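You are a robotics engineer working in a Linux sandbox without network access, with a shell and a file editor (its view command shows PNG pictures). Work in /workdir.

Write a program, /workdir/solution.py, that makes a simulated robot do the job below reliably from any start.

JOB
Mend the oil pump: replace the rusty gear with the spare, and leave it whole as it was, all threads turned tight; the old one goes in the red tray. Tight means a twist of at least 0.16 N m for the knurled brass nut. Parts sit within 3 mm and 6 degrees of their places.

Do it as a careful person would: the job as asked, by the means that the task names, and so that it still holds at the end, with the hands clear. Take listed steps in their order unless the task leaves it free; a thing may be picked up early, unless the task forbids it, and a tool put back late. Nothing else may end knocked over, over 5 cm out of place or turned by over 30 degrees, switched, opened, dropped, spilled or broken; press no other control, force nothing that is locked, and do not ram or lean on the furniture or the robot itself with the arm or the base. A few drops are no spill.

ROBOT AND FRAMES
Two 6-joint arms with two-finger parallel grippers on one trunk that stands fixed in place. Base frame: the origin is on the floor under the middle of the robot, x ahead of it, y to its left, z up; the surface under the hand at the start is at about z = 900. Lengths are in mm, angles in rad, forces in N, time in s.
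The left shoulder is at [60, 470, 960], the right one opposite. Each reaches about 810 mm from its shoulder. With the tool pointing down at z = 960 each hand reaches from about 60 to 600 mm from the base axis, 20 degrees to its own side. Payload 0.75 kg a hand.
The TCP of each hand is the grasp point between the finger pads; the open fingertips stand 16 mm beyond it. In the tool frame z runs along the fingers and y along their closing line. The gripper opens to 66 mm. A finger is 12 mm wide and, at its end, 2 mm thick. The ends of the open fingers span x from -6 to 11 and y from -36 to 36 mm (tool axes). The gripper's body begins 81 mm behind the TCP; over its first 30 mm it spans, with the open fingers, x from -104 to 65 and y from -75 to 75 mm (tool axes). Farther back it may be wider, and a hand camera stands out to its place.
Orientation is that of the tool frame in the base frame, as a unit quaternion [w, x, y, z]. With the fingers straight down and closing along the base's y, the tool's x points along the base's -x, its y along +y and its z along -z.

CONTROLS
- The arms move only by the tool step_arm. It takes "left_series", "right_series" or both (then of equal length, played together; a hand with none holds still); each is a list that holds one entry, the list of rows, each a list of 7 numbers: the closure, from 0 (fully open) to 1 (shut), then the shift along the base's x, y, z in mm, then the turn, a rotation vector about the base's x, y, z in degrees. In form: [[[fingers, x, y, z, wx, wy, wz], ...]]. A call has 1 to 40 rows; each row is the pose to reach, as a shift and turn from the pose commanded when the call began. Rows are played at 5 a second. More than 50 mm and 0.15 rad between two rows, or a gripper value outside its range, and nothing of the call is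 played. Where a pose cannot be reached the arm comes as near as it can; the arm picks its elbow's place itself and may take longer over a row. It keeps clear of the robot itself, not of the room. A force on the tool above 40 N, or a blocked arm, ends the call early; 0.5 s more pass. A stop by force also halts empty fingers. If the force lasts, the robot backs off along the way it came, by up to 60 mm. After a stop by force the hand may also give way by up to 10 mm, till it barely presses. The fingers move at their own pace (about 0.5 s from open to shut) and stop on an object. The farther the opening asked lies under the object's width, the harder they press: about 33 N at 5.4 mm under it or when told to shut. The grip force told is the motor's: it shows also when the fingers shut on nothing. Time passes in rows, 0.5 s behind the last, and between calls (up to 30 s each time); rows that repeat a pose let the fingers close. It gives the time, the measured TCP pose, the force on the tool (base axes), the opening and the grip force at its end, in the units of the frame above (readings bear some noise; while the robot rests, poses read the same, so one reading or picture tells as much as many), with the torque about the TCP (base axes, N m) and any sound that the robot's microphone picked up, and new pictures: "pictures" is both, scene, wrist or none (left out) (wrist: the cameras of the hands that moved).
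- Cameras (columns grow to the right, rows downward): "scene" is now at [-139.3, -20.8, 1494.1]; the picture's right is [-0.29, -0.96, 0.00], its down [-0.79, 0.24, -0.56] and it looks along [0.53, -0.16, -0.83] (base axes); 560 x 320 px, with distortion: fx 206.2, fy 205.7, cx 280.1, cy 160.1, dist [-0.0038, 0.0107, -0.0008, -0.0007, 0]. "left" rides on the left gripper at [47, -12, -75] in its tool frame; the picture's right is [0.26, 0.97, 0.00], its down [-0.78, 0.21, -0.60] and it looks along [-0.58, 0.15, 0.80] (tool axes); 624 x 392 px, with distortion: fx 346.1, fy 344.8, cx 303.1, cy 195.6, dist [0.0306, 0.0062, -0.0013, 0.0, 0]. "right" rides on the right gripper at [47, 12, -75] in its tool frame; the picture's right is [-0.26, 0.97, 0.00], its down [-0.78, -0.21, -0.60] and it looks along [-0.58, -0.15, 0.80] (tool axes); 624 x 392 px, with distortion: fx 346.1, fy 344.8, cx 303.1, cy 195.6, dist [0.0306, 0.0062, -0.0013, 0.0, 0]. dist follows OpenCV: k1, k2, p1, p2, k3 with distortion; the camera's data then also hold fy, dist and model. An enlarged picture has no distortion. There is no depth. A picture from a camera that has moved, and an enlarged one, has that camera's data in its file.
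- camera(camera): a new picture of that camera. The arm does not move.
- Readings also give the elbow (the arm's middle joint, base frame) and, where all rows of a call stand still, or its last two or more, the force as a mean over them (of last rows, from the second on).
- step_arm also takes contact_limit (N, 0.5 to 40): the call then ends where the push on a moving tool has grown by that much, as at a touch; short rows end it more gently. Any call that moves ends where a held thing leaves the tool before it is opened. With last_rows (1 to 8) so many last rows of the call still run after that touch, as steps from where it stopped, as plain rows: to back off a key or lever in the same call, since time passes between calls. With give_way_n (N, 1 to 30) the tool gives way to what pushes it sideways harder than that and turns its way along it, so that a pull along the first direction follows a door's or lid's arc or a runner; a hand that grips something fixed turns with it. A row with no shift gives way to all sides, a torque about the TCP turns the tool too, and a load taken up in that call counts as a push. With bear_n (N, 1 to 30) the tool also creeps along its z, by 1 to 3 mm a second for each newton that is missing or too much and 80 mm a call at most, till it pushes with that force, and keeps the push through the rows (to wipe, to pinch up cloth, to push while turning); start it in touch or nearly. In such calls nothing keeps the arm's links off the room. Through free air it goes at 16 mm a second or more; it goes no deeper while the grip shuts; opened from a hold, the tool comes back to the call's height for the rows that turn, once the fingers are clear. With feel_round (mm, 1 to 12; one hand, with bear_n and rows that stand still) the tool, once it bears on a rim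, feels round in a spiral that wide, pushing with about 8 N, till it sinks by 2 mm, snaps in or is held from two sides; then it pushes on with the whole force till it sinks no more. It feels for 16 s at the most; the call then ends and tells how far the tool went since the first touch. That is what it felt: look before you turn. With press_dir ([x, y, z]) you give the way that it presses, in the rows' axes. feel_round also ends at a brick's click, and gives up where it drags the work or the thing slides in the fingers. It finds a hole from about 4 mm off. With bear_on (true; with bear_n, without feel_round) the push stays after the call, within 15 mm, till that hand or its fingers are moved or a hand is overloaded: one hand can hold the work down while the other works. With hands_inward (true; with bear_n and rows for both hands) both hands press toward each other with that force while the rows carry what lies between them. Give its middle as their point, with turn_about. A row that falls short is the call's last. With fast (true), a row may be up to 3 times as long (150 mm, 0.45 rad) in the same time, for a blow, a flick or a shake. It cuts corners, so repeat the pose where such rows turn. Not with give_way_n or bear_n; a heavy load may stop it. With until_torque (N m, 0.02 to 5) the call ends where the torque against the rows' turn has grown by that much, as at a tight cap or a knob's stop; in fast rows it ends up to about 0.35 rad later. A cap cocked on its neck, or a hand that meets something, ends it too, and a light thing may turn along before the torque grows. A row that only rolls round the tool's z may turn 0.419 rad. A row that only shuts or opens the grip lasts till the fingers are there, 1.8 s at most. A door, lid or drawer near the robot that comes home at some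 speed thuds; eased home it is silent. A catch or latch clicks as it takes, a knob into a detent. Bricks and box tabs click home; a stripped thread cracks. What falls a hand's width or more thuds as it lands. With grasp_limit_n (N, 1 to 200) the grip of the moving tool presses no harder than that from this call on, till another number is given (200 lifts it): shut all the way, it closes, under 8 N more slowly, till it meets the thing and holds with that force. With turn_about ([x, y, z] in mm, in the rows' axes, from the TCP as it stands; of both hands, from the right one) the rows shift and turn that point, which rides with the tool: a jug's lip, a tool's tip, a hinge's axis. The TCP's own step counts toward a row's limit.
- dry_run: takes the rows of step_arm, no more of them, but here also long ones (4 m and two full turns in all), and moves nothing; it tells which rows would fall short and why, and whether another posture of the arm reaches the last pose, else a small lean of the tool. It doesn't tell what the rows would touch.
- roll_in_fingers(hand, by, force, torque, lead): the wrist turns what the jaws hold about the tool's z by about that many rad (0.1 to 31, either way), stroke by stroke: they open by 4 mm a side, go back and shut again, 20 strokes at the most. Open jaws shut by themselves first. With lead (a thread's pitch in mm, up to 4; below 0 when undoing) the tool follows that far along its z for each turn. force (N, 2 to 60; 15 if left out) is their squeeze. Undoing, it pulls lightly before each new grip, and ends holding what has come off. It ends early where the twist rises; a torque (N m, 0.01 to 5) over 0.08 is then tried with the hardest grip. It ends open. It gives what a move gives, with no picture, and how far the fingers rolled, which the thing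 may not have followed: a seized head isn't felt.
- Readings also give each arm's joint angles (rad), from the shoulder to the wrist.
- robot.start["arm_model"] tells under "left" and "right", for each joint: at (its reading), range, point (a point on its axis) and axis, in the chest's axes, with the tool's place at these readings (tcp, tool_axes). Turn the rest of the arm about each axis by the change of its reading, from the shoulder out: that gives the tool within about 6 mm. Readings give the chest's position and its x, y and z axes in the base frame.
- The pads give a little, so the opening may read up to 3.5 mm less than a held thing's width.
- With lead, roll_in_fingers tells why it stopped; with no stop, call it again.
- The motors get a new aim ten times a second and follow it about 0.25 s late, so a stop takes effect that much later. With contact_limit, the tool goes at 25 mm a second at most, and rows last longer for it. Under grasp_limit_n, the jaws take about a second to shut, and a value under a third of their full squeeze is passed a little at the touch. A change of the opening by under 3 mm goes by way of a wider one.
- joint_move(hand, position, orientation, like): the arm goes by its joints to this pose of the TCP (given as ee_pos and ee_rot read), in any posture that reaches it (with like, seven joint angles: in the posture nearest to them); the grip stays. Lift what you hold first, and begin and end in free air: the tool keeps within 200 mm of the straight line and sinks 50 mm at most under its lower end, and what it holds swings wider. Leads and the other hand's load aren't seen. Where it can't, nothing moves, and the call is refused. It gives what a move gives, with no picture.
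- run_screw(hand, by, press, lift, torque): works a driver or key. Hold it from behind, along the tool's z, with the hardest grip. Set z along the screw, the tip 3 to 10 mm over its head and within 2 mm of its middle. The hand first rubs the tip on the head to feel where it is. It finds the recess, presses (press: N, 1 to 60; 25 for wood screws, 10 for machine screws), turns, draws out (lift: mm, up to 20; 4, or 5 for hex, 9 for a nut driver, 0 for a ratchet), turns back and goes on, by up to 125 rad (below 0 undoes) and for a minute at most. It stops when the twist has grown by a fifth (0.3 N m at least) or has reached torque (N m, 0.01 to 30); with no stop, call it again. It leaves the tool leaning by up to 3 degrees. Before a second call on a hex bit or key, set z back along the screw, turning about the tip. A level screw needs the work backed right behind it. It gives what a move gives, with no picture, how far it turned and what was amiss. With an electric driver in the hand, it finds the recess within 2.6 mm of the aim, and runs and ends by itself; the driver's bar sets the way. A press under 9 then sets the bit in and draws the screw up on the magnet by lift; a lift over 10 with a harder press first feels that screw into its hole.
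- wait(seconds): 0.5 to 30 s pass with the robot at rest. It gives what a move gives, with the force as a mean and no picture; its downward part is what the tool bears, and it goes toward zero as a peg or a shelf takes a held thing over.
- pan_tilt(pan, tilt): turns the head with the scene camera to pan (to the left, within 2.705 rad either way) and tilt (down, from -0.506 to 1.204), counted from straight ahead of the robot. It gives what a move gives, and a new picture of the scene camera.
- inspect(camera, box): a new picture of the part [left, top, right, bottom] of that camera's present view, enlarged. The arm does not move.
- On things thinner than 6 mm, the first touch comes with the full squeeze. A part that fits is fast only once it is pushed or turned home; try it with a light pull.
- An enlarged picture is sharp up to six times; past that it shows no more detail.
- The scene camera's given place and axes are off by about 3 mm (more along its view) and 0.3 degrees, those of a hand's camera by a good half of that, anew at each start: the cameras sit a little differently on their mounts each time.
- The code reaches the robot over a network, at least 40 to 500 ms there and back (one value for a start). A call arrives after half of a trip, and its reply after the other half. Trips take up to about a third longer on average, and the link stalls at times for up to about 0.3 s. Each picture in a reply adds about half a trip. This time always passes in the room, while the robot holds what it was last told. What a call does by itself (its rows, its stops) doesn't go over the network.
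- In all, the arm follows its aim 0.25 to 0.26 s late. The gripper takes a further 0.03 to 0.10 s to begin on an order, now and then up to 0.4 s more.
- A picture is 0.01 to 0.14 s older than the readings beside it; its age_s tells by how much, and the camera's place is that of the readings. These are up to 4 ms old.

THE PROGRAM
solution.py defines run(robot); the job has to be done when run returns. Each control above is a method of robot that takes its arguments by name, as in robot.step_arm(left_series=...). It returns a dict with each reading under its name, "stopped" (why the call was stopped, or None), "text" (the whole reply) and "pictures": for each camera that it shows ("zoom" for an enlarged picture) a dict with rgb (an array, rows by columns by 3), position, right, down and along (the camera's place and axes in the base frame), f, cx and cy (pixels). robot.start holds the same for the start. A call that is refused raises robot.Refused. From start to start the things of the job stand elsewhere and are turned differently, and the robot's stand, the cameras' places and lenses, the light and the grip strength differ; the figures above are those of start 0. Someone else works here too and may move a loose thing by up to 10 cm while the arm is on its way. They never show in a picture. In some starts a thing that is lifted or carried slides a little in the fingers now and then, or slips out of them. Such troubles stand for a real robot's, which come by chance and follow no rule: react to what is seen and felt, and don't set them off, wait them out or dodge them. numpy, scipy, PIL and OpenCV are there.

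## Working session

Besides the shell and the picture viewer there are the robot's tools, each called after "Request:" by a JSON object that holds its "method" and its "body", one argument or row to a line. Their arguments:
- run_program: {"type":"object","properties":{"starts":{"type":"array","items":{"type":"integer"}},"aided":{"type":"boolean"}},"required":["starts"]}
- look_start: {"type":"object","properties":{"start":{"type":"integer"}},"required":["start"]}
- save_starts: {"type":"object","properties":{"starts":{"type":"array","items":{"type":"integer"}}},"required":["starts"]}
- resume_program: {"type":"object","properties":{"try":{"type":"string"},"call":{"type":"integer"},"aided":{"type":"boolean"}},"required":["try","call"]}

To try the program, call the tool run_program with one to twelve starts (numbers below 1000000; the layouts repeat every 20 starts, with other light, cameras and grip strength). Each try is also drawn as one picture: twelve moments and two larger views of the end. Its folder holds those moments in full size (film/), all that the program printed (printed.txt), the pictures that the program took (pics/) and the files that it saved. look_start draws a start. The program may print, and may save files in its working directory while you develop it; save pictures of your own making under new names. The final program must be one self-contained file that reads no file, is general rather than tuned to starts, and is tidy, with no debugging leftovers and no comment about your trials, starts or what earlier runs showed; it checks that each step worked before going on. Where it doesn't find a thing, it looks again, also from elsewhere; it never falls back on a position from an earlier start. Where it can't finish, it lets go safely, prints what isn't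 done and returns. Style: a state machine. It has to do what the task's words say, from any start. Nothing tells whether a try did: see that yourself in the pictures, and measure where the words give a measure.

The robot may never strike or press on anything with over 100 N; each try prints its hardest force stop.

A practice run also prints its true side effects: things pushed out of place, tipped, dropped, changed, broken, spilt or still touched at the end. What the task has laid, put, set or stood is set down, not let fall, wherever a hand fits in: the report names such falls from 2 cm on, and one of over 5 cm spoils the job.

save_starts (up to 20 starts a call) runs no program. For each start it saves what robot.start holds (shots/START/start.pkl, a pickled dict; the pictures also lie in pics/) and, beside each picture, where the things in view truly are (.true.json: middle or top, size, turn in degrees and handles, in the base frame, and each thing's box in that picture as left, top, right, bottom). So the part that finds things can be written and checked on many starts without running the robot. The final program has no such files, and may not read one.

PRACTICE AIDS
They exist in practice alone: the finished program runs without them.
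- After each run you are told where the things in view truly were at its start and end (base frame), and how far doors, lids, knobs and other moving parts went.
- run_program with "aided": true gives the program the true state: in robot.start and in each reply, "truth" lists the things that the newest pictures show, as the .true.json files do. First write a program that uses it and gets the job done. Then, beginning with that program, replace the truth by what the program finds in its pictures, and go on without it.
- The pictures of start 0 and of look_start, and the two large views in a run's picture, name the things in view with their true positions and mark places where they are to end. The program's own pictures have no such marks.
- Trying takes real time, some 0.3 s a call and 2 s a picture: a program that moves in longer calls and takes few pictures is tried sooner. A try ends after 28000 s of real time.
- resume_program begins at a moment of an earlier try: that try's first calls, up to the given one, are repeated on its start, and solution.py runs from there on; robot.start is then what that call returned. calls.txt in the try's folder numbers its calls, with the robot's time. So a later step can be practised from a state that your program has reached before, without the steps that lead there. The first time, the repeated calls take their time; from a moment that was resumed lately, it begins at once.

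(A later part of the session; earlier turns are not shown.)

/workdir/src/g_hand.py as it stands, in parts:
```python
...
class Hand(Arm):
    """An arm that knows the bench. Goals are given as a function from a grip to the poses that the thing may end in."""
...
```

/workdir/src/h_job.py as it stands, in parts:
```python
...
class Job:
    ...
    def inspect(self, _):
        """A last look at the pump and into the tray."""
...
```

```bash
cd /workdir && sed -n 250,520p src/g_hand.py
```

```text
        self.relax()
        thing, self.load = self.load, None
        T = self.pose @ self.grip.held
        self.bench.found(thing, turned_about(T, T[:3, 3], turn_onto(T[:3, 2], Z)) if tilt_of(T) < 12 * DEG else T)
        self.fingers(self.grip.opening)
        self.back_off()

    def pick(self, thing, goals, rough=False):
        """Takes a thing so that it can go on to one of its goals, and draws it up."""
        for visit in range(5):
            plan = self.plan(thing, thing.T, goals, 0, rough) or self.plan(thing, thing.T, goals, SLACK, rough)
            if not plan:
                raise Setback(f"the {self.side} hand finds no grasp on the {thing.name}")
            stand = self.leant_into_reach(backed(plan.source @ inv(plan.grip.held), STANDOFF))
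            off = difference(stand, self.target)
            if visit and np.linalg.norm(off[:3]) < 20 and np.linalg.norm(off[3:]) < 0.6:
                break
            self.fingers(plan.grip.opening)
            self.travel(stand)
            self.review(thing, 20)
        else:
            raise Setback(f"the {thing.name} does not stay in one place")
        grip, thing.T = plan.grip, plan.source
        log(f"  {self.side} picks {thing.name} lean {grip.lean}{' ROUGH' * rough} roll {self.roll(stand):.2f} effort {plan.effort:.0f}")  #dev
        self.fingers(grip.opening)
        G = thing.T @ inv(grip.held)
        self.follow(self.line(stand, 10) + self.line(backed(G, 18), 10, stand))
        self.review(thing, 6)
        source = min(thing.kind.alike(thing.T), key=lambda T: np.linalg.norm(difference(T, plan.source)[3:]))
        off = difference(source, plan.source)
        if np.linalg.norm(off[:3]) > 10 or np.linalg.norm(off[3:]) > 20 * DEG:
            raise Setback(f"the {thing.name} has moved")
        self.settle(source @ inv(grip.held), 1.2, 1.5)
        self.pinch(thing, grip)
        self.take_on(thing, grip._replace(held=inv(self.pose) @ source))
        self.watch(fresh=True)
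        self.lift()

    def lift(self):
        self.follow(self.line(shifted(self.target, Z * (self.load.kind.draw + 3)), 5))
        self.feel()

    def put(self, goals):
        """Sets the load down in one of its goals, lets go, and sees how it has come to rest."""
        thing = self.load
        for step in (self.travel, lambda T: self.move(T, 10)):
            goal = self.goal_for(goals)
            if goal is None:
                raise Setback(f"the {self.side} hand cannot set the {thing.name} down there")
            step(shifted(goal @ inv(self.grip.held), Z * (thing.kind.draw + 8)))
            self.watch()
        self.move(shifted(goal @ inv(self.grip.held), Z * 12), 6)
        if not self.probe(-32) or self.height(goal) > 10:
            raise Setback(f"the {thing.name} met nothing to rest on where it should")
        self.feel()
        self.let_go()
        self.sight(thing, 10)

    # ------------------------------------------------------------ fitting

    def height(self, goal):
        return (self.pose @ self.grip.held)[2, 3] - goal[2, 3]

    def line_up(self, goal, rise):
        """Holds the load so far over its goal on the pump, with both seen in the same pictures."""
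        self.travel(shifted(goal @ inv(self.grip.held), Z * (rise + 8)))
        for _ in range(3):
            view = self.watch()
            if self.load.kind is not COVER and not self.anchor(view):
                raise Setback("the pump does not show past the load")
            G, foot = shifted(goal, Z * rise) @ inv(self.grip.held), self.grip.held[:3, 3]
            log("    line_up", difference(G @ self.grip.held, self.pose @ self.grip.held) * UNITS)  #dev
            if flat(self.error(G, foot)) < 0.7 and abs(self.error(G, foot)[2]) < 2.5:
                return
            self.settle(G, 0.6, 2.0, foot)

    def depth(self, goal):
        """How far under its goal the load is now being pressed."""
        return goal[2, 3] - (self.target @ self.grip.held)[2, 3]

    def wriggle(self, goal, twist, rounds):
        """Keeps bearing on the load and stirs it in widening circles. Tells whether it has sunk in."""
        start, pressed = self.height(goal), shifted(goal, -Z * self.depth(goal))
        for k in range(rounds):
            turns = k + np.arange(1, 11) / 10
            stirred = [spun(shifted(pressed, (0.8 + 0.8 * s) * level(2 * math.pi * s)), twist * s * math.sin(4.2 * math.pi * s)) for s in turns]
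            self.play(self.commands([T @ inv(self.grip.held) for T in stirred]))
            log("      wriggle", k, (self.pose @ self.grip.held)[:3, 3] - goal[:3, 3], self.force)  #dev
            if self.height(goal) < start - 1.8:
                self.relax()
                return True
        return False

    def insert(self, goal, entry, twist):
        """Lowers the load into its seat on the pump, and lets go once it is home."""
        thing = self.load
        self.line_up(goal, entry + 4)
        for _ in range(8):
            self.probe(min(self.depth(goal) - 12, -1))
            self.feel()
            log(f"    insert rests at {self.height(goal):.1f}")  #dev
            if self.height(goal) < 3.5:
                self.let_go()
                if thing.kind is COVER:
                    self.overlook(goal[:3, 3], 85)
                self.gauge(thing)
                if thing.place is not Place.PUMP:
                    raise Setback(f"the {thing.name} does not sit home")
                return
            if not self.wriggle(goal, twist, 6):
                break
        raise Setback(f"the {thing.name} catches {self.height(goal):.0f} mm over its seat")

    def driver_phase(self):
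        """How the driving gear's teeth stand in the open pump, or None if they do not show."""
        pump = self.bench.pump
        self.overlook(apply(pump.T, Z * FACE), 75)
        view, axis = self.view_pump(), pump.T @ pose([*DRIVER, GEAR_SEAT])
        others = self.bench.solids() + self.load_solids()
        fit = best_of(refine(view, DRIVER_TEETH, spun(axis, spin), spread(0.4, (0.3, 0.3, 8)), others, (4, 3, 2)) for spin in np.arange(6) * TOOTH / 6)
        log(f"    driver {fit.support:.0f} {fit.share:.2f}", difference(fit.T, axis) * UNITS)  #dev
        show(view, DRIVER_TEETH, fit.T, others, "driver")  #dev
        return difference(fit.T, axis)[5] if fit.holds(25, 0.35) else None

    # ------------------------------------------------------------ nuts

    def sweep(self, nut):
        """The grip that turns a nut farthest in one stroke, with the lowest and highest spin of that stroke."""
        seat, solids = self.bench.seat(nut), self.bench.solids(nut)
        spins = self.radial(seat) - heading(seat[:3, 0]) + np.linspace(-2.85, 2.85, 31)
        best = None
        for grip in (grip for grip in NUT.grips if 0 <= grip.lean <= 42):
            fitting = itertools.groupby(spins, lambda spin: self.fits(nut, grip, spun(seat, spin), solids))
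            run = max((list(group) for fits, group in fitting if fits), key=len, default=[])
            merit = len(run) - grip.lean / 4
            if len(run) > 3 and (best is None or merit > best[0]):
                best = merit, grip, run[0], run[-1]
            if len(run) > 16:
                break
        return best and best[1:]

    def viewing_spin(self, nut, low, high):
        """The spin between low and high at which the camera looks most nearly across the pump."""
        middle = (low + high) / 2
        return float(np.clip(middle + wrap(heading(-nut.seat[:3, 3]) - middle), low, high))

    def on_stud(self, nut, spin, rise):
        return spun(self.bench.seat(nut, float(np.clip(rise, 0, THREAD))), spin)

    def stroke(self, nut, grip, first, last, rise, lead=PITCH, press=0.0):
        """Goes round a stud from one spin to another, following the thread. Returns the nut's new rise."""
        spins = np.linspace(first, last, int(abs(last - first) / (0.2 if grip.lean else 0.39)) + 2)[1:]
        rises = rise + (spins - first) * lead / (2 * math.pi)
        self.play(self.commands([shifted(self.on_stud(nut, *at), -Z * press) @ inv(grip.held) for at in zip(spins, rises)]), fast=True)
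        return rises[-1]

    def regrip(self, nut, grip, first, last, rise, squeeze):
        """Opens, goes round to the start of the next stroke, and shuts on the nut again."""
        self.fingers(grip.opening - 3)
        self.stroke(nut, grip, first, last, rise, lead=0)
        G = self.on_stud(nut, last, rise) @ inv(grip.held)
        log("      regrip", self.error(G), f"rise {rise:.1f}")  #dev
        if flat(self.error(G)) > 2 or abs(self.error(G)[2]) > 2.5:
            self.settle(G, 1.5, 2)
        self.pinch(nut, grip, squeeze)

    def straddle(self, nut, grip, low, high):
        """Puts the open fingers round a nut on its stud. Returns their spin and the nut's rise."""
        spin = self.viewing_spin(nut, low, high)
        self.fingers(grip.opening - 3)
        self.travel(self.leant_into_reach(backed(self.on_stud(nut, spin, self.bench.rise(nut)) @ inv(grip.held), STANDOFF)))
        self.gauge(nut)
        if nut.place is not Place.PUMP:
            raise Setback(f"the {nut.name} is not on its stud")
        rise = float(np.clip(self.bench.rise(nut), 0, THREAD))
        G = self.on_stud(nut, spin, rise) @ inv(grip.held)
        self.follow(self.line(backed(G, 14), 10))
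        self.view_pump()
        self.settle(G, 1.5, 2)
        return spin, rise

    def comes_along(self):
        """Pulls lightly on a pinched nut. Tells whether it came along; if not, stops pulling."""
        self.relax()
        held = self.probe(12, 9)
        if held:
            self.relax()
        return not held

    def unscrew(self, nut, grip, low, high):
        """Turns a nut off its stud and draws it up."""
        spin, rise = self.straddle(nut, grip, low, high)
        nut.tight = False
        while rise < THREAD + 3:
            self.regrip(nut, grip, spin, low, rise, 200)
            spin, rise = high, self.stroke(nut, grip, low, high, rise, press=1.0)
            nut.T = self.on_stud(nut, spin, rise)
            log("      undo", self.error(nut.T @ inv(grip.held)), self.force, self.torque, self.width)  #dev
            if rise > THREAD - 1 and self.comes_along():
                self.take_on(nut, grip)
                self.lift()
                return
        raise Setback(f"the {nut.name} does not come off")

    def start_nut(self, low, high):
        """Puts the held nut on its stud and gives it its first stroke, till the thread holds it. Returns its rise."""
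        nut = self.load
        spin = self.viewing_spin(nut, min(low + 2.5, high), high)
        goal = self.on_stud(nut, spin, THREAD)
        self.line_up(goal, 7)
        self.probe(-18)
        log(f"    nut rests at {self.height(goal):.1f}")  #dev
        if self.height(goal) > 0.5 and self.wriggle(goal, 0, 4):
            self.probe(-12)
        self.feel()
        rise = self.stroke(nut, self.grip, spin, low, THREAD, press=self.depth(goal))
        log("      first", self.error(self.on_stud(nut, low, rise) @ inv(self.grip.held)), self.force, self.torque, self.width)  #dev
        if self.comes_along():
            raise Setback(f"the {nut.name} has not taken the thread")
        self.load = None
        nut.T, nut.place, nut.counted = self.on_stud(nut, low, rise), Place.PUMP, True
        return rise

    def twist(self):
        return -self.torque @ self.read[:3, 2]

    def twisted(self, enough):
        """Whether the nut takes that twist, with as much to spare for the wrist's friction as the pads can give.
        A reading that says so is checked against a second."""
        if enough == TIGHT:
            enough = np.clip(0.009 * self.squeeze, TIGHT + 0.03, TIGHT + 0.07)
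        first = self.twist()
        if first > enough:
            self.note(self.robot.wait(seconds=0.5))
            log(f"      again {self.twist():.2f}")  #dev
        return first + self.twist() > 2 * enough

    def run_down(self, nut, grip, low, high, spin, rise, enough):
        """Turns a nut on till its twist is enough: in long strokes while it cannot meet its seat, then in short
        steps. Where the nut rolls toward the pads' edge, they take it anew. Returns the last spin."""
        doubt = 1.2 if nut.counted else GUESS
        while rise > -doubt - 1.5:
            self.regrip(nut, grip, spin, high, rise, CLUTCH)
            spin, rolled = high, 0.0
            while spin > low and rolled < 4:
                step = 0.15 if self.twist() > 0.06 else max(0.35, (rise - doubt) / PITCH * 2 * math.pi)
                last = max(low, spin - step)
                spin, rise = last, self.stroke(nut, grip, spin, last, rise, press=1.0 + 1.5 * (rise > THREAD - 1))
                nut.T = self.on_stud(nut, spin, rise)
                rolled = abs(self.error(nut.T @ inv(grip.held)) @ self.pose[:3, 0])
                log(f"      screw rise {rise:.2f} twist {self.twist():.2f} rolled {rolled:.1f}", self.error(nut.T @ inv(grip.held)), self.force, self.width)  #dev
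                if self.twisted(enough):
                    return spin
        raise Setback(f"the {nut.name} does not get tight")

    def screw(self, nut, grip, low, high, spin, rise, enough):
        """From fingers that are round a nut at that spin, runs it down and sees that it is home.
        One that binds on the way is taken off again."""
        spin = self.run_down(nut, grip, low, high, spin, rise, enough)
        self.fingers(grip.opening - 3)
        self.stroke(nut, grip, spin, self.viewing_spin(nut, low, high), self.bench.rise(nut), lead=0)
        self.back_off()
        if self.bench.rise(nut) < (1.2 if nut.counted else GUESS):
            nut.T, nut.counted = self.bench.seat(nut), True
        self.gauge(nut)
        if nut.place is not Place.PUMP:
            raise Setback(f"the {nut.name} is not on its stud")
        if enough == TIGHT and self.bench.rise(nut) > GUESS:
            self.unscrew(nut, grip, low, high)
            raise Setback(f"the {nut.name} binds before it is home")
```

```bash
cd /workdir && cat src/h_job.py
```

```text
# ---------------------------------------------------------------- the job

class State(Enum):
    SURVEY = auto()
    FIND = auto()
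    UNDO_NUT = auto()
    LIFT_COVER = auto()
    SCRAP_GEAR = auto()
    FIT_GEAR = auto()
    FIT_COVER = auto()
    FIT_NUT = auto()
    TIGHTEN = auto()
    INSPECT = auto()
    FINISH = auto()


TRIES = 6                # setbacks in one step before that step is given up
EASY = 65                # a grasp of more effort is avoided by setting the thing down between
UPRIGHT = (0,), (7, -7)  # tilts at which a thing is set down to stand: straight, or else nearly so


def postures(thing):
    """The tilts at which a thing may be set down, the most upright first."""
    return *UPRIGHT, *((tilt, tilt + 10) for tilt in np.degrees(thing.kind.tilts))


def anywhere(thing):
    """The goals of a thing that is only to be lifted."""
    return lambda grip: thing.kind.alike(thing.T)


class Job:
    """The state machine. Each state is chosen from what is known of the things, so after a setback
    the work goes on from wherever they turn out to be."""

    def __init__(self, robot):
        self.robot, self.bench = robot, Bench(robot)
        self.hands = [Hand(robot, side, self.bench) for side in ("right", "left")]
        self.setbacks = Counter()
        self.surveyed = self.inspected = False
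        self.phase = 0.0                # of the driving gear's teeth

    def run(self):
        while True:
            state, thing = self.next_step()
            log_state(self, state, thing)  #dev
            if state is State.FINISH:
                return self.finish()
            try:
                for hand in self.hands:
                    if hand.load not in (None, thing) and state is not State.FIND:
                        self.park(hand)
                getattr(self, state.name.lower())(thing)
            except (Setback, self.robot.Refused) as setback:
                print(f"{state.name}: {setback}")
                self.setbacks[state, thing] += 1
                self.recover()

    def open_steps(self):
        """The steps that are still to do, in their order, each with whether the later ones must wait for it."""
        b = self.bench
        if not self.surveyed:
            yield State.SURVEY, None, True
        if b.spare.place is not Place.PUMP:
            for thing in (*b.nuts, b.cover):
                if thing.place is not Place.LOOSE or b.over_pump(thing.middle):
                    yield (State.LIFT_COVER, thing, True) if thing is b.cover else (State.UNDO_NUT, thing, thing.place is Place.PUMP)
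        if b.rusty.place is not Place.TRAY:
            yield State.SCRAP_GEAR, b.rusty, b.rusty.place is Place.PUMP
        if b.spare.place is not Place.PUMP:
            yield State.FIT_GEAR, b.spare, True
        if b.cover.place is not Place.PUMP:
            yield State.FIT_COVER, b.cover, True
        yield from ((State.FIT_NUT, nut, False) for nut in b.nuts if nut.place is not Place.PUMP)
        yield from ((State.TIGHTEN, nut, False) for nut in b.nuts if nut.place is Place.PUMP and not nut.tight)
        if not self.inspected:
            yield State.INSPECT, None, False

    def next_step(self):
        for state, thing, binding in self.open_steps():
            needed = [thing, self.bench.tray] if state is State.SCRAP_GEAR else [thing] if thing else []
            lost = [t for t in needed if t.place is Place.UNKNOWN]
            step = (State.FIND, lost[0]) if lost else (state, thing)
            if self.setbacks[step] < (2 if lost else TRIES) and self.setbacks[state, thing] < TRIES:
                return step
            if binding:
                break
        return State.FINISH, None

    # ------------------------------------------------------------ the states

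    def survey(self, _):
        """Clears the head's view and finds the things of the job and those in its way."""
        b = self.bench
        self.find(b.pump)
        b.chart()
        for thing in (b.leaflet, b.tray, b.block, b.spare):
            b.scan(thing)
        self.worker(b.pump.T)
        self.surveyed = True

    def find(self, thing):
        """Looks for a thing with the head, turned this way and that, and then with the hands' cameras from above."""
        b = self.bench
        if thing.seat is not None and thing.T is not None and b.over_pump(thing.middle):
            hand = self.worker(b.pump.T)
            hand.overlook(b.seat(thing, 15)[:3, 3], 75)
            try:
                return hand.gauge(thing)
            except Setback:
                pass
        for hand in self.hands:
            hand.retire()
        for pan, tilt in ((0, 0.85), (0.5, 0.9), (-0.5, 0.9)):
            b.face(pan, tilt)
            if b.scan(thing):
                return
        middle = thing.middle if thing.T is not None else np.array([420.0, 0, BENCH])
        for offset in ((0, 0), (0, 130), (0, -130), (110, 0), (-110, 0), (0, 260), (0, -260)):
            point = np.array([*(middle[:2] + offset), BENCH])
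            hand = self.nearest(point)
            if flat(point - hand.chain.shoulder) < 700 and not hand.load:
                self.ready(hand).overlook(point, 150)
                view = hand.look()
                if b.search(view, thing, lambda _: view, (5, 3)):
                    return
        raise Setback(f"the {thing.name} is nowhere to be seen")

    def undo_nut(self, nut):
        if nut.place is Place.PUMP:
            hand, sweep = self.nut_hand(nut)
            hand.unscrew(nut, *sweep)
        self.put_aside(nut)

    def lift_cover(self, cover):
        self.put_aside(cover)

    def scrap_gear(self, gear):
        tray = self.bench.tray
        tilts = {0, min(np.degrees([0, *gear.kind.tilts]), key=lambda tilt: abs(tilt * DEG - tilt_of(gear.T)))}

        def goals(grip):
            return self.bench.rests(gear, apply(tray.T, [(x, y, 4) for x in (0, -14, 14) for y in (0, -6, 6)]), tilts)(grip)

        hand = self.fetch(gear, goals)
        hand.overlook(tray.T[:3, 3], 130)
        hand.watch()
        hand.sight(tray, 25)
        hand.put(goals)
        if gear.place is not Place.TRAY:
            raise Setback("the rusty gear is not in the tray")

    def fit_gear(self, gear):
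        b = self.bench
        if not self.holder(gear):
            self.phase = self.worker(b.seat(gear)).driver_phase() or self.phase

        def goals(grip):
            return gear.kind.alike(spun(b.seat(gear), TOOTH / 2 - self.phase)) if tilt_in(grip) < 42 * DEG else []

        hand = self.fetch(gear, goals)
        hand.insert(hand.goal_for(goals), FACE - GEAR_SEAT - TEETH_FOOT, 2.5 * DEG)

    def fit_cover(self, cover):
        seat = self.bench.seat(cover)
        self.fetch(cover, lambda grip: [seat]).insert(seat, SHAFT_TOP - FACE, 0.4 * DEG)

    def fit_nut(self, nut):
        hand, (grip, low, high) = self.nut_hand(nut)
        middle = hand.on_stud(nut, (low + high) / 2, THREAD)

        def goals(other):
            off = angle_between(other.held[:3, 2], grip.held[:3, 2])
            return [middle] if off < (12 if self.holder(nut) else 1) * DEG else []

        self.fetch(nut, goals, [hand])
        hand.screw(nut, grip, low, high, low, hand.start_nut(low, high), SNUG)

    def tighten(self, nut):
        """With all nuts down, turns each tight, crosswise."""
        hand, sweep = self.nut_hand(nut)
        hand.screw(nut, *sweep, *hand.straddle(nut, *sweep), TIGHT)
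        nut.tight = True

    def inspect(self, _):
        """A last look at the pump and into the tray."""
        b = self.bench
        hand = self.worker(b.pump.T)
        hand.overlook(apply(b.pump.T, Z * FACE), 85)
        hand.gauge(b.cover)
        if b.rusty.place is Place.TRAY:
            hand = self.ready(self.nearest(b.rusty.middle))
            hand.overlook(b.rusty.middle, 100)
            hand.sight(b.tray, 25)
            hand.sight(b.rusty, 20)
        self.inspected = b.rusty.place is Place.TRAY or self.setbacks[State.INSPECT, None] > 0
        if not self.inspected:
            raise Setback("the rusty gear is not in the tray")

    def finish(self):
        """Sets down what is still held, clears the hands and tells what is not done."""
        for hand in self.hands:
            for _ in range(3):
                try:
                    if hand.load:
                        self.park(hand)
                    hand.retire()
                    break
                except (Setback, self.robot.Refused):
                    self.recover()
        left = [f"{state.name} {thing.name if thing else ''}".strip() for state, thing, _ in self.open_steps()] if self.surveyed else ["all"]
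        print("Not done: " + ", ".join(left) if left else "The pump is mended and the rusty gear is in the red tray.")

    def recover(self):
        """After a setback: lets go of what is not a load, and lifts the hands that are down."""
        for hand in self.hands:
            try:
                if hand.load:
                    hand.fingers(0)
                    hand.feel()
            except (Setback, self.robot.Refused) as setback:
                print(setback)
            try:
                if not hand.load and hand.opening < hand.width + 1:
                    hand.fingers(hand.width + 12)
                rise = BENCH + 125 - hand.target[2, 3]
                if rise > 0:
                    hand.follow(hand.line(shifted(hand.target, Z * min(rise, 50)), 6))
            except (Setback, self.robot.Refused) as setback:
                print(setback)

    # ------------------------------------------------------------ who does what

    def holder(self, thing):
        return next((hand for hand in self.hands if hand.load is thing), None)

    def nearest(self, point):
        return min(self.hands, key=lambda hand: flat(point - hand.chain.shoulder))

    def ready(self, hand):
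        """Takes the other hand out of the way."""
        for other in self.hands:
            if other is not hand:
                other.retire()
        return hand

    def acquaint(self, hand):
        """Lets a hand that has no bearings at the pump take them from a full view of it."""
        if not hand.acquainted and not hand.load:
            pump = self.bench.pump
            hand.overlook(apply(pump.T, Z * FACE), 85)
            if not hand.anchor(hand.look()):
                self.find(pump)
                hand.overlook(apply(pump.T, Z * FACE), 85)
                hand.view_pump()
        return hand

    def worker(self, T):
        return self.acquaint(self.ready(self.nearest(T[:3, 3])))

    def nut_hand(self, nut):
        seat = self.bench.seat(nut)[:3, 3]
        for hand in sorted(self.hands, key=lambda hand: flat(seat - hand.chain.shoulder) - 60 * hand.acquainted):
            if hand.sweep(nut):
                sweep = self.acquaint(self.ready(hand)).sweep(nut)
                if sweep:
                    log(f"  {hand.side} sweep lean {sweep[0].lean} range {sweep[2] - sweep[1]:.2f}")  #dev
                    return hand, sweep
        raise Setback(f"no hand can turn the {nut.name}")

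    def ablest(self, hands, thing, goals, most=math.inf, rough=False):
        plans = {hand: hand.plan(thing, thing.T, goals, SLACK * rough, rough) for hand in hands}
        efforts = {hand: plan.effort for hand, plan in plans.items() if plan and plan.effort < most}
        return min(efforts, key=efforts.get, default=None)

    def fetch(self, thing, goals, hands=None):
        """Gets a thing into one of the hands, held so that it can go to one of its goals. Returns that hand."""
        hands = hands or self.hands
        for _ in range(8):
            holder = self.holder(thing)
            if holder in hands and holder.goal_for(goals) is not None:
                return self.ready(holder)
            hand = None if holder else self.ablest(hands, thing, goals, EASY)
            if not hand and self.relay(thing, goals, hands):
                continue
            if not holder and (hand := hand or self.ablest(hands, thing, goals)):
                self.take(hand, thing, goals, for_pump=thing is not self.bench.rusty)
            else:
                self.put_aside(thing)
        raise Setback(f"the {thing.name} cannot be brought into a fit grip")

    def take(self, hand, thing, goals, rough=False, for_pump=False):
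        self.ready(hand)
        if for_pump or self.bench.over_pump(thing.middle):
            self.acquaint(hand)
        hand.pick(thing, goals, rough)

    def relay(self, thing, goals, hands):
        """Stands a thing up where one of the hands can take it better. Tells whether it has found such a place."""
        holder = self.holder(thing)
        giver = holder or self.ablest(self.hands, thing, anywhere(thing))
        grips = sorted(thing.kind.grips, key=tilt_in) if giver else []
        taker = next((hand for grip in grips for hand in hands if hand.choose(thing, grip, goals(grip)) is not None), None)
        if not taker:
            return False

        def wish(points):
            farther = np.max([np.linalg.norm(points - hand.chain.shoulder, axis=1) for hand in (giver, taker)], 0)
            return 2 * farther.clip(430) + 0.1 * np.linalg.norm(points - thing.middle, axis=1)

        for tilts in UPRIGHT:
            for spot in itertools.islice(self.bench.spots(thing, wish), 25 if tilt_of(thing.T) < 60 * DEG else 3):
                rests = self.bench.rests(thing, [spot], tilts)
                given = holder.goal_for(rests) is not None if holder else giver.plan(thing, thing.T, rests)
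                if given and (thing.kind is COVER or self.eases(taker, thing, spot, goals)):
                    log(f"  relay {thing.name} {giver.side} -> {taker.side} at {spot} tilts {tilts}")  #dev
                    if not holder:
                        self.take(giver, thing, rests)
                    self.ready(giver).put(rests)
                    return True
        return False

    def eases(self, hand, thing, spot, goals):
        """Whether a hand would take a thing from a spot clearly more easily than it can now."""
        then = hand.plan(thing, thing.kind.resting(spot), goals)
        now = then and not self.holder(thing) and hand.plan(thing, thing.T, goals)
        return bool(then) and (not now or then.effort < now.effort - 15)

    def put_aside(self, thing):
        """Sets a thing down in the open, as nearly upright as a hand can manage."""
        if not self.holder(thing):
            hand = self.ablest(self.hands, thing, anywhere(thing))
            if hand:
                ways = (rests for tilts in postures(thing) for rests in itertools.islice(self.parking(hand, thing, tilts), 0, 60, 20)
                        if tilt_of(thing.T) > 30 * DEG and hand.plan(thing, thing.T, rests))
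                self.take(hand, thing, next(ways, anywhere(thing)))
            elif hand := self.ablest(self.hands, thing, anywhere(thing), rough=True):
                self.take(hand, thing, anywhere(thing), rough=True)
            else:
                hand = self.ready(self.nearest(thing.middle))
                hand.overlook(thing.middle, 90)
                hand.sight(thing, 20)
                raise Setback(f"no hand can take the {thing.name} as it lies")
        self.park(self.holder(thing))

    def parking(self, hand, thing, tilts):
        """The goals at each free spot of the bench between the pump and that arm."""
        def wish(points):
            out = np.linalg.norm(points - hand.chain.shoulder, axis=1)
            return np.linalg.norm(points - self.bench.pump.T[:3, 3], axis=1) + 2 * np.abs(out - out.clip(280, 440))

        return (self.bench.rests(thing, [spot], tilts) for spot in self.bench.spots(thing, wish))

    def park(self, hand):
        thing = hand.load
        for tilts in postures(thing):
            for rests in itertools.islice(self.parking(hand, thing, tilts), 200):
                if hand.choose(thing, hand.grip, rests(hand.grip)) is not None:
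                    log(f"  park {thing.name} at {rests(hand.grip)[0][:3, 3].round()} tilts {tilts}")  #dev
                    return self.ready(hand).put(rests)
        raise Setback(f"there is no room to set the {thing.name} down")


def run(robot):
    Job(robot).run()
```

```bash
cd /workdir && cat mock.py mc.py logw.py ex/full.py res.py
```

```text
import sys,time,inspect
from dev import *
import builtins
TR=pickle.load(open('truth.pkl','rb')); LEAF=pickle.load(open('leaf.pkl','rb')); UNITS=np.r_[1,1,1,[1/DEG]*3]
import dev
V='-v' in sys.argv
def _log(*a):
    if V or (a and isinstance(a[0],str) and a[0].startswith('  ') and a[0][2]!=' '): builtins.print(*a)
dev.log=_log; dev.UNITS=UNITS; dev.log_state=lambda j,s,t: builtins.print('==',s.name,t.name if t else '',round(time.process_time())) if V else None
class Fake:
    Refused=KeyError
    def __init__(s,n): s.start=pickle.load(open(f'shots/{n}/start.pkl','rb')); s.n=n; s.rows=0; s.worst=(99,)
def commands(self,poses):
    for T in poses:
        q=self.chain.inverse(T,self.goal); F=self.chain.forward(q)[0]
        if np.abs(q-self.goal).max()>0.6 or np.abs(difference(F,T)[:3]).max()>1 or np.any(q<self.chain.range[:,0]) or np.any(q>self.chain.range[:,1]): builtins.print('   BAD',self.side,inspect.stack()[2].function,T[:3,3],q,self.goal,self.stretch(T))
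        self.goal=q; self.robot.rows+=1
        if inspect.stack()[2].function=='travel' and self.bench.pump.T is not None:
            c=self.clearance(gripper_bulk(T,self.width),self.bench.solids())
            if c<self.robot.worst[0]: self.robot.worst=(round(c,1),self.side,T[:3,3].round())
    return []
def play(self,c,**k):
    self.q=self.goal; self.read=self.command=self.chain.forward(self.q)[0]; self.robot.rows+=3.5
    if self.opening>0: self.width=self.opening
def pinch(self,thing,grip,squeeze=0): self.width=grip.width-1; self.opening=0; self.robot.rows+=8
def probe(self,mm,firmly=7):
    f=inspect.stack()[1].function; self.move(shifted(self.target,Z*(-12 if f=='put' else mm+12 if f=='insert' else -7))); self.robot.rows+=30; return True
def anchor(self,view,but=None): self.acquainted=True; return True
Hand.commands=commands; Hand.play=play; Hand.pinch=pinch; Hand.probe=probe; Hand.anchor=anchor; Hand.look=lambda s:None
Hand.settle=lambda s,T,*a,**k:s.move(T); Hand.gauge=lambda s,t:s.bench.found(t,t.T); Hand.sight=lambda s,t,mm:None; Hand.watch=lambda s,fresh=0:s.feel()
Hand.get_in_step=lambda s:None; dev.show=lambda *a:None; Hand.calibrate=lambda s,v:None; Hand.comes_along=lambda s:inspect.stack()[1].function=='unscrew'; Hand.twist=lambda s:.3*(inspect.stack()[1].frame.f_locals['rise']<0)
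def dp(s): s.overlook(apply(s.bench.pump.T,Z*FACE),75); return .1
Hand.driver_phase=dp
def scan(b,th):
    t=TR[b.robot.n]; n={'pump':'oil pump body','block':'spare part block'}.get(th.name,th.name)
    if n=='leaflet': b.found(th,LEAF[b.robot.n][0]); return True
    if n not in t: return False
    T=truth_pose(t[n],900)
    if t[n].get('tilt'): T=th.kind.resting(T[:3,3],turn(level(t[n]['yaw']*DEG)*40*DEG))
    b.found(th,T); return True
def chart(b):
    f=f'runs/011_start{b.robot.n}/pics/003_scene.png'
    if os.path.exists(f): b.scene=View(loadpic(f)); return chart0(b)
    b.ground=Map(View(loadpic('runs/011_start0/pics/003_scene.png')),BENCH); b.ground.tints*=0; x=b.pump.T[0,3]
    b.edge=LEAF[b.robot.n][1]
chart0=Bench.chart; Bench.scan=scan; Bench.chart=chart; Bench.face=lambda *a:None
for n in [int(a) for a in sys.argv[1:] if a!='-v']:
    print('######',n); r=Fake(n); t0=time.process_time(); Job(r).run(); print('   sim',round(r.rows/5),'cpu',round(time.process_time()-t0),'worst',r.worst)
# random falls: how many leave a thing that no hand can take
from rp import *
import time,re
rng=np.random.default_rng(int(sys.argv[2]) if len(sys.argv)>2 else 0)
def states(run):
    return [(int(l.split()[0]),' '.join(l.split()[3:6])) for l in open(f'runs/{run}/log.txt') if '==' in l]
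def fall(b,th,a,c,tilts,scatter):
    S=b.solids(th)
    for _ in range(200):
        p=a+(c-a)*rng.random()+np.r_[rng.normal(0,scatter,2),0]
        R=turn(level(rng.random()*6.28)*rng.choice(tilts)*DEG)@turn(Z*rng.random()*6.28)
        floor=b.floor_under(p,S); 
        if floor>BENCH+55: continue
        p[2]=floor+(1.5 if abs(floor-BENCH-44.5)<.1 else 0); d=level(rng.random()*6.28)
        hit=False
        for k in range(25):
            q=p+d*1.5*k
            if abs(b.floor_under(q,S)-floor)>.5: break
            T=th.kind.resting(q,R)
            if min(x.gap(s) for x in placed(th.kind.bulk,shifted(T,Z*.5)) for s in S)>.05:
                return T,hit
            hit=True
def cases(what,n):
    for i in range(n):
        run='015_start%d'%rng.choice([0,1,3,4,5,6]); st=states(run)
        key={'rusty':'SCRAP_GEAR','spare':'FIT_GEAR','nut':'UNDO_NUT nut %d'%rng.integers(1,5)}[what]
        call=next(c for c,s in st if s.startswith(key)); job=job_at(run,call); b=job.bench
        th={'rusty':b.rusty,'spare':b.spare}.get(what) or b.nuts[int(key[-1])-1]
        th.place=Place.UNKNOWN
        a=b.seat(th)[:3,3]
        c=b.tray.T[:3,3] if what=='rusty' else b.spare.T[:3,3] if what=='spare' else b.pump.T[:3,3]+[-30,-140,0]
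        r=fall(b,th,a,c,[0,90,90,90,180] if what=='nut' else [0,40,40,90,126,126,180],20)
        if r:
            b.found(th,r[0])
            if th.place is Place.LOOSE: yield run,job,th,r[1]
if __name__=='__main__':
    what=sys.argv[1]; res=Counter(); t0=time.time()
    def face(r,z,w): return [Grip(pose((2,0,7.6))@inv(pose((r,0,z),np.c_[np.cross(s*Z,-X),s*Z,-X])),w,90) for s in (1,-1)]
    extra={'face':face(2,9.2,18.4)} if what=='nut' else {'face':face(17,19.45,17.9),'stub':[g._replace(held=shifted(g.held,Z*6)) for g in grips((0,0,5),13.8,range(150,211,10))]}
    def ok(job,th,gs,spread,margin):
        S=job.bench.solids(th)
        for h in job.hands:
            for g in gs:
                for e,T in h.ranked(g,th.kind.alike(th.T)):
                    G=T@inv(g.held)
                    if all(h.clearance(gripper_bulk(backed(G,mm),g.width+spread),S)>margin for mm in (0,22,45)) and h.reaches(G) and h.reaches(shifted(G,Z*th.kind.draw)): return True
        return False
    for run,job,th,hit in cases(what,150):
        if time.time()-t0>500: break
        if ok(job,th,th.kind.grips,15,2.5): res['plain']+=1; continue
        r=tuple(k for k,gs in {'tight':th.kind.grips,**extra}.items() if ok(job,th,gs,7,.7)); res[r]+=1
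        if not r: print(run,round(tilt_of(th.T)/DEG),hit,apply(inv(job.bench.pump.T),th.middle).round(),th.middle.round(),flush=True)
    print(what,res)
import pickle as _pk, io as _io, zlib as _zl, base64 as _b64, time as _tm
UNITS=np.r_[1,1,1,[1/DEG]*3]
_LOG=open('log.txt','w'); _R=[None]; _print=print
def log(*a):
    _print(f'{_R[0].n:4d} {_R[0].t:6.1f}',*a,file=_LOG,flush=True)
def print(*a):
    log('!!',*a); _print(f'[{_R[0].n}]',*a)
class _P(_pk.Pickler):
    def persistent_id(s,o):
        if o is _R[0]: return 'robot'
        if isinstance(o,View): return 'none'
        if isinstance(o,(type,Kind)):
            for k,v in globals().items():
                if v is o and o.__module__==Kind.__module__: return k
class _U(_pk.Unpickler):
    def persistent_load(s,k): return _R[0] if k=='robot' else None if k=='none' else globals()[k]
def checkpoint(job):
    g=job.bench.ground; job.bench.ground=None
    b=_io.BytesIO(); _P(b).dump(job); job.bench.ground=g
    r=None if g is None else (g.roughness()*255).astype(np.uint8), None if g is None else g.shown
    open(f'ck_{_R[0].n}.b64','wb').write(_b64.b64encode(_zl.compress(_pk.dumps((b.getvalue(),r,_R[0].n)))))
def restore(txt):
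    b,(rough,shown),n=_pk.loads(_zl.decompress(_b64.b64decode(txt))); job=_U(_io.BytesIO(b)).load(); _R[0].n=n
    if rough is not None:
        g=Map.__new__(Map); x,y=np.meshgrid(np.arange(120,800,Map.CELL),np.arange(-800,700,Map.CELL),indexing='ij')
        g.points=np.dstack([x,y,np.full(x.shape,BENCH)]); g.shown=shown; g.roughness=lambda: rough.astype(np.float32)/255; job.bench.ground=g
    return job
def log_state(job,state,thing):
    log('==',state.name,thing.name if thing else '',f'cpu {_tm.process_time():.0f}'); checkpoint(job); _R[0].save()
class Logged:
    def __init__(s,r):
        s._r=r; s.start=r.start; s.Refused=r.Refused; s.log=[('start',{},s._strip(r.start))]; s.n=0; s.t=r.start.get('t',0); _R[0]=s; s.top=0
    def _strip(s,d):
        o=dict(d)
        if 'pictures' in o: o['pictures']={k:{a:b for a,b in p.items() if a!='rgb'} for k,p in o['pictures'].items()}
        return o
    def __getattr__(s,n):
        f=getattr(s._r,n)
        def g(**k):
            r=f(**k); s.n+=1; s.t=r.get('t',s.t); s.log.append((n,k,s._strip(r)))
            if n=='camera' and 'truth' in r:
                log('        T',*[f"{t['name'].split()[-1 if 'nut' in t['name'] or 'cover' in t['name'] else 0]}:{t['centre'][0]:.0f},{t['centre'][1]:.0f},{t['centre'][2]:.0f},y{t['yaw']:.0f},t{t['tilt']}" for t in r['truth'] if 'centre' in t and t['name'] in ('knurled brass nut','spare','rusty gear','pump cover','splined driving gear')])
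            if 'text' in r and 'head pan' in r['text']:
                tail=[l for l in r['text'].split('head pan')[1].split('\n')[1:] if l.strip() and 'picture' not in l and 'truth' not in l]
                if tail: log('        >>',*[l[:160] for l in tail])
            return r
        return g
    def save(s): _pk.dump(s.log,open('log.pkl','wb'))
def show(view,part,T,others,name):
    s=2; im=cv2.resize((255*(view.rgb[:,:,::-1]/255.)**.8).astype(np.uint8),None,fx=s,fy=s,interpolation=cv2.INTER_CUBIC)
    e=Edges(view,part,T,others)
    if len(e.points):
        uv,n=e.image(T); n,t,w,sh=e.seek(T,2)
        for p,q,ww,ss,w0 in zip(uv,t,w,sh,e.weight):
            cv2.circle(im,tuple(((p+.5)*s*16-8).astype(int)),20,(255,0,255) if ss==0 else (0,255,0) if ww>.3*w0 and np.linalg.norm(p-q)<1 else (0,0,255),-1,cv2.LINE_AA,4)
    cv2.putText(im,f'{_R[0].n} {name}',(5,30),0,1,(0,255,255),2); cv2.imwrite(f'v_{_R[0].n:04d}_{name}.jpg',im,[1,85])
def main(robot):
    Job(robot).run()
import sys,subprocess
# res.py run call [extra code file]: solution.py that goes on from a checkpoint
run,call=sys.argv[1:3]; body=open(sys.argv[3]).read() if len(sys.argv)>3 else 'def go(job): job.run()\n'
open('/workdir/ex/cur.py','w').write(body+'\nCK="'+open(f'/workdir/runs/{run}/ck_{call}.b64').read()+'"\ndef main(robot):\n    go(restore(CK))\n')
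subprocess.run(['python','/workdir/build.py','/workdir/ex/cur.py'])
```

```bash
cd /workdir && cat dev.py rp.py st4.py && python - <<'E'
s=open('mock.py').read()
s=s.replace("self.width=grip.width-1","self.width=grip.least+4")
s=s.replace("Hand.twist=lambda s:.3*(inspect.stack()[1].frame.f_locals['rise']<0)","Hand.twist=lambda s:0.; Hand.twisted=lambda s,e:inspect.stack()[1].frame.f_locals['rise']<0")
s=s.replace("for n in [int(a) for a in sys.argv[1:] if a!='-v']:","for n in [int(a) for a in sys.argv[1:] if a!='-v'] if __name__=='__main__' else []:")
open('mock.py','w').write(s)
E
(timeout 500 python mock.py 0 2 7 > /tmp/m1.txt 2>&1 &) ; timeout 500 python mock.py 11 13 19 > /tmp/m2.txt 2>&1; sleep 5; cut -c1-150 /tmp/m1.txt | grep -v "park\|sweep"; cut -c1-150 /tmp/m2.txt | grep -v "park\|sweep"
```

```text
import json,pickle,glob,os,sys
import numpy as np,cv2
np.set_printoptions(precision=2,suppress=True,linewidth=200)
for _f in sorted(glob.glob('/workdir/src/[a-y]_*.py')): exec(compile(open(_f).read(),_f,'exec'))
def loadpic(f):
    d=json.load(open(f[:-4]+'.json')); d['rgb']=cv2.imread(f)[:,:,::-1].copy(); return d
def draw(view,part,T,others=(),im=None,s=2,col=None):
    if im is None: im=cv2.resize((255*(view.rgb[:,:,::-1]/255.)**.8).astype(np.uint8),None,fx=s,fy=s,interpolation=cv2.INTER_CUBIC)
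    e=Edges(view,part,T,others)
    if len(e.points):
        uv,n=e.image(T); n,t,w,sh=e.seek(T,2)
        for p,q,ww,ss,w0 in zip(uv,t,w,sh,e.weight):
            c=(255,0,255) if ss==0 else (0,255,0) if ww>.3*w0 and np.linalg.norm(p-q)<1 else (0,0,255)
            cv2.circle(im,tuple(((p+.5)*s*16-8).astype(int)),14,col or c,-1,cv2.LINE_AA,4)
    return im
def grid(ims,n,out='/workdir/v/a.png',s=1):
    H=max(i.shape[0] for i in ims); W=max(i.shape[1] for i in ims)
    ims=[cv2.copyMakeBorder(i,0,H-i.shape[0],0,W-i.shape[1],cv2.BORDER_CONSTANT) for i in ims]
    while len(ims)%n: ims.append(ims[0]*0)
    m=np.vstack([np.hstack(ims[i:i+n]) for i in range(0,len(ims),n)])
    if s!=1: m=cv2.resize(m,None,fx=s,fy=s,interpolation=cv2.INTER_AREA)
    cv2.imwrite(out,m)
def truth_pose(t,z=None):
    c=list(t['centre'])
    if z is not None: c[2]=z
    return pose(c,turn(Z*np.radians(t['yaw'])))
def run_pics(run):
    """(call index, name, args, reply, camera, picture) for each picture of a logged run"""
    L=pickle.load(open(run+'/log.pkl','rb')); fs=sorted(glob.glob(run+'/pics/*.png')); js=[json.load(open(f[:-4]+'.json')) if os.path.exists(f[:-4]+'.json') else None for f in fs]
    out=[]; used=set(); last=L[0][2]
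    for i,(n,k,r) in enumerate(L):
        if 't' in r: last=r
        for cam,p in r.get('pictures',{}).items():
            for f,j in zip(fs,js):
                if j and f not in used and f.endswith(cam+'.png') and np.allclose(j['position'],p['position']) and abs(j['age_s']-p['age_s'])<1e-6 and abs(j['cx']-p['cx'])<1e-6:
                    used.add(f); out.append((i,n,k,last,cam,f)); break
    return L,out
# replay helpers: job from a checkpoint, views of a run
from dev import *
import dev,io,zlib,base64
def _G(*a): return Grip(*a) if len(a)==5 else Grip(a[0],a[1]-5,a[1]+2,a[1]+15,a[2])
class _GG:
    def __new__(c,*a): return _G(*a)
class _U(pickle.Unpickler):
    def persistent_load(s,k): return None if k in('robot','none') else _GG if k=='Grip' else getattr(dev,k)
    def find_class(s,m,n):
        if n=="Grip": return _GG
        return getattr(dev,n) if hasattr(dev,n) and not m.startswith(('numpy','collections','builtins')) else super().find_class(m,n)
dev.log=lambda *a:None; dev.show=lambda *a:None; dev.UNITS=UNITS=np.r_[1,1,1,[1/DEG]*3]
def job_at(run,call):
    d=f'/workdir/runs/{run}'; n=max(k for k in (int(f.split('ck_')[1][:-4]) for f in glob.glob(d+'/ck_*.b64')) if k<=call)
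    b,_,_=pickle.loads(zlib.decompress(base64.b64decode(open(f'{d}/ck_{n}.b64').read()))); return _U(io.BytesIO(b)).load()
_P={}
def hand_at(run,call,ck=None):
    """a hand whose look() gives the picture of that call"""
    if run not in _P:
        L,o=run_pics(f'/workdir/runs/{run}'); _P[run]=L,{x[0]:x for x in o}
    L,o=_P[run]; _,n,k,last,cam,f=o[call]; job=job_at(run,ck or call); h=next(h for h in job.hands if h.side==cam)
    h.note(last)
    class R:
        def camera(s,camera): return {'pictures':{camera:loadpic(f)}}
    h.robot=R(); return job,h
import re,glob,sys,numpy as np
num=lambda s:[float(x) for x in re.findall(r'-?\d+\.?\d*',s)]
for f in sorted(glob.glob(f'runs/{sys.argv[1]}_*/log.txt')):
    print(f); cur=None
    for l in list(open(f))+['9999 0 == END']:
        if '==' in l:
            if cur and not cur.startswith(('SURV','TIGH','INSP','FINI')):
                o=f'  {cur:18s} {int(l.split()[0])-c0:3d}c {sw} set{ns}'
                if rg: rg=np.array(rg); o+=f' regrip xy{np.hypot(rg[:,0],rg[:,1]).max():.1f} z{rg[:,2].min():.1f}..{rg[:,2].max():.1f}'
                if un: un=np.array(un); o+=f' stroke xy{np.hypot(un[:,0],un[:,1]).max():.1f} z{un[:,2].min():.1f}..{un[:,2].max():.1f}'
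                if an: o+=f' saw{max(an):.1f}'
                print(o,*ex)
            cur=' '.join(l.split()[3:6]).split(' cpu')[0]; c0=int(l.split()[0]); rg=[]; un=[]; ex=[]; sw=''; ns=0; an=[]
        m=re.search(r'sweep lean (\S+) range (\S+)',l)
        if m: sw=f'{l.split()[2][0]}{m[1]}/{m[2]}'
        if ' settle' in l: ns+=1
        if 'regrip' in l: rg.append(num(l.split('regrip')[1])[:3])
        if ' undo' in l: un.append(num(l.split('undo')[1])[:3])
        if 'screw rise' in l: un.append(num(l.split('[')[1])[:3])
        if ' saw ' in l: an.append(np.linalg.norm(num(l.split('saw')[1])[:3]))
        if 'rests at' in l: ex.append('rest'+l.split()[-1])
        if 'wriggle' in l: ex.append('w')
        if ' relay ' in l: ex.append('relay')
        if ' picks ' in l: ex.append(l.split()[2][0]+'pick'+l.split('lean')[1].split()[0]+'e'+l.split()[-1])
        m=re.search(r'room (\S+) of',l)
        if m and float(m[1])<14: ex.append('ROOM'+m[1])
###### 11
  right picks cover lean 6 roll 0.95 effort 27
  relay rusty gear right -> left at [320.   0. 900.] tilts (0,)
  right picks rusty gear lean 0 roll 0.45 effort 4
  left picks rusty gear lean 16 roll 0.02 effort 38
  right picks spare lean 0 roll -0.05 effort 2
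  right picks cover lean 6 roll -0.38 effort 22
  right picks nut 1 lean 0 roll 0.00 effort 5
  right picks nut 2 lean 0 roll 0.43 effort 11
  right picks nut 3 lean 0 roll 0.09 effort 0
  right picks nut 4 lean 18 roll -0.04 effort 43
The pump is mended and the rusty gear is in the red tray.
   sim 1321 cpu 39 worst (15.2, 'right', array([ 400., -138.,  992.]))
###### 13
  right picks cover lean 6 roll 0.65 effort 20
  left picks rusty gear lean 24 roll -0.51 effort 53
  right picks spare lean 24 roll -0.26 effort 57
  right picks cover lean 6 roll -0.49 effort 19
  relay nut 1 right -> left at [340. 100. 900.] tilts (0,)
  right picks nut 1 lean 30 roll 0.02 effort 66
  left picks nut 1 lean 0 roll -0.12 effort 3
  right picks nut 2 lean 0 roll 0.02 effort 0
  right picks nut 3 lean 0 roll 0.38 effort 1
  relay nut 4 right -> left at [340. 100. 900.] tilts (0,)
  right picks nut 4 lean 30 roll 0.14 effort 67
  left picks nut 4 lean 12 roll -0.13 effort 29
The pump is mended and the rusty gear is in the red tray.
   sim 1344 cpu 43 worst (13.7, 'left', array([ 366.,  -32., 1009.]))
###### 19
  right picks cover lean 0 roll 0.99 effort 10
  relay rusty gear right -> left at [426.2   57.51 918.  ] tilts (0,)
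  right picks rusty gear lean 32 roll -0.02 effort 71
  left picks rusty gear lean 32 roll -0.21 effort 71
  relay spare left -> right at [380.   0. 900.] tilts (0,)
  left picks spare lean 16 roll 1.42 effort 51
  right picks spare lean 8 roll 0.07 effort 21
  right picks cover lean 0 roll -0.19 effort 6
  right picks nut 1 lean 0 roll 0.02 effort 1
  right picks nut 2 lean 0 roll 0.01 effort 1
  right picks nut 3 lean 0 roll 0.65 effort 1
  right picks nut 4 lean 12 roll 0.13 effort 30
The pump is mended and the rusty gear is in the red tray.
   sim 1278 cpu 75 worst (15.0, 'right', array([ 449., -144.,  997.]))
```

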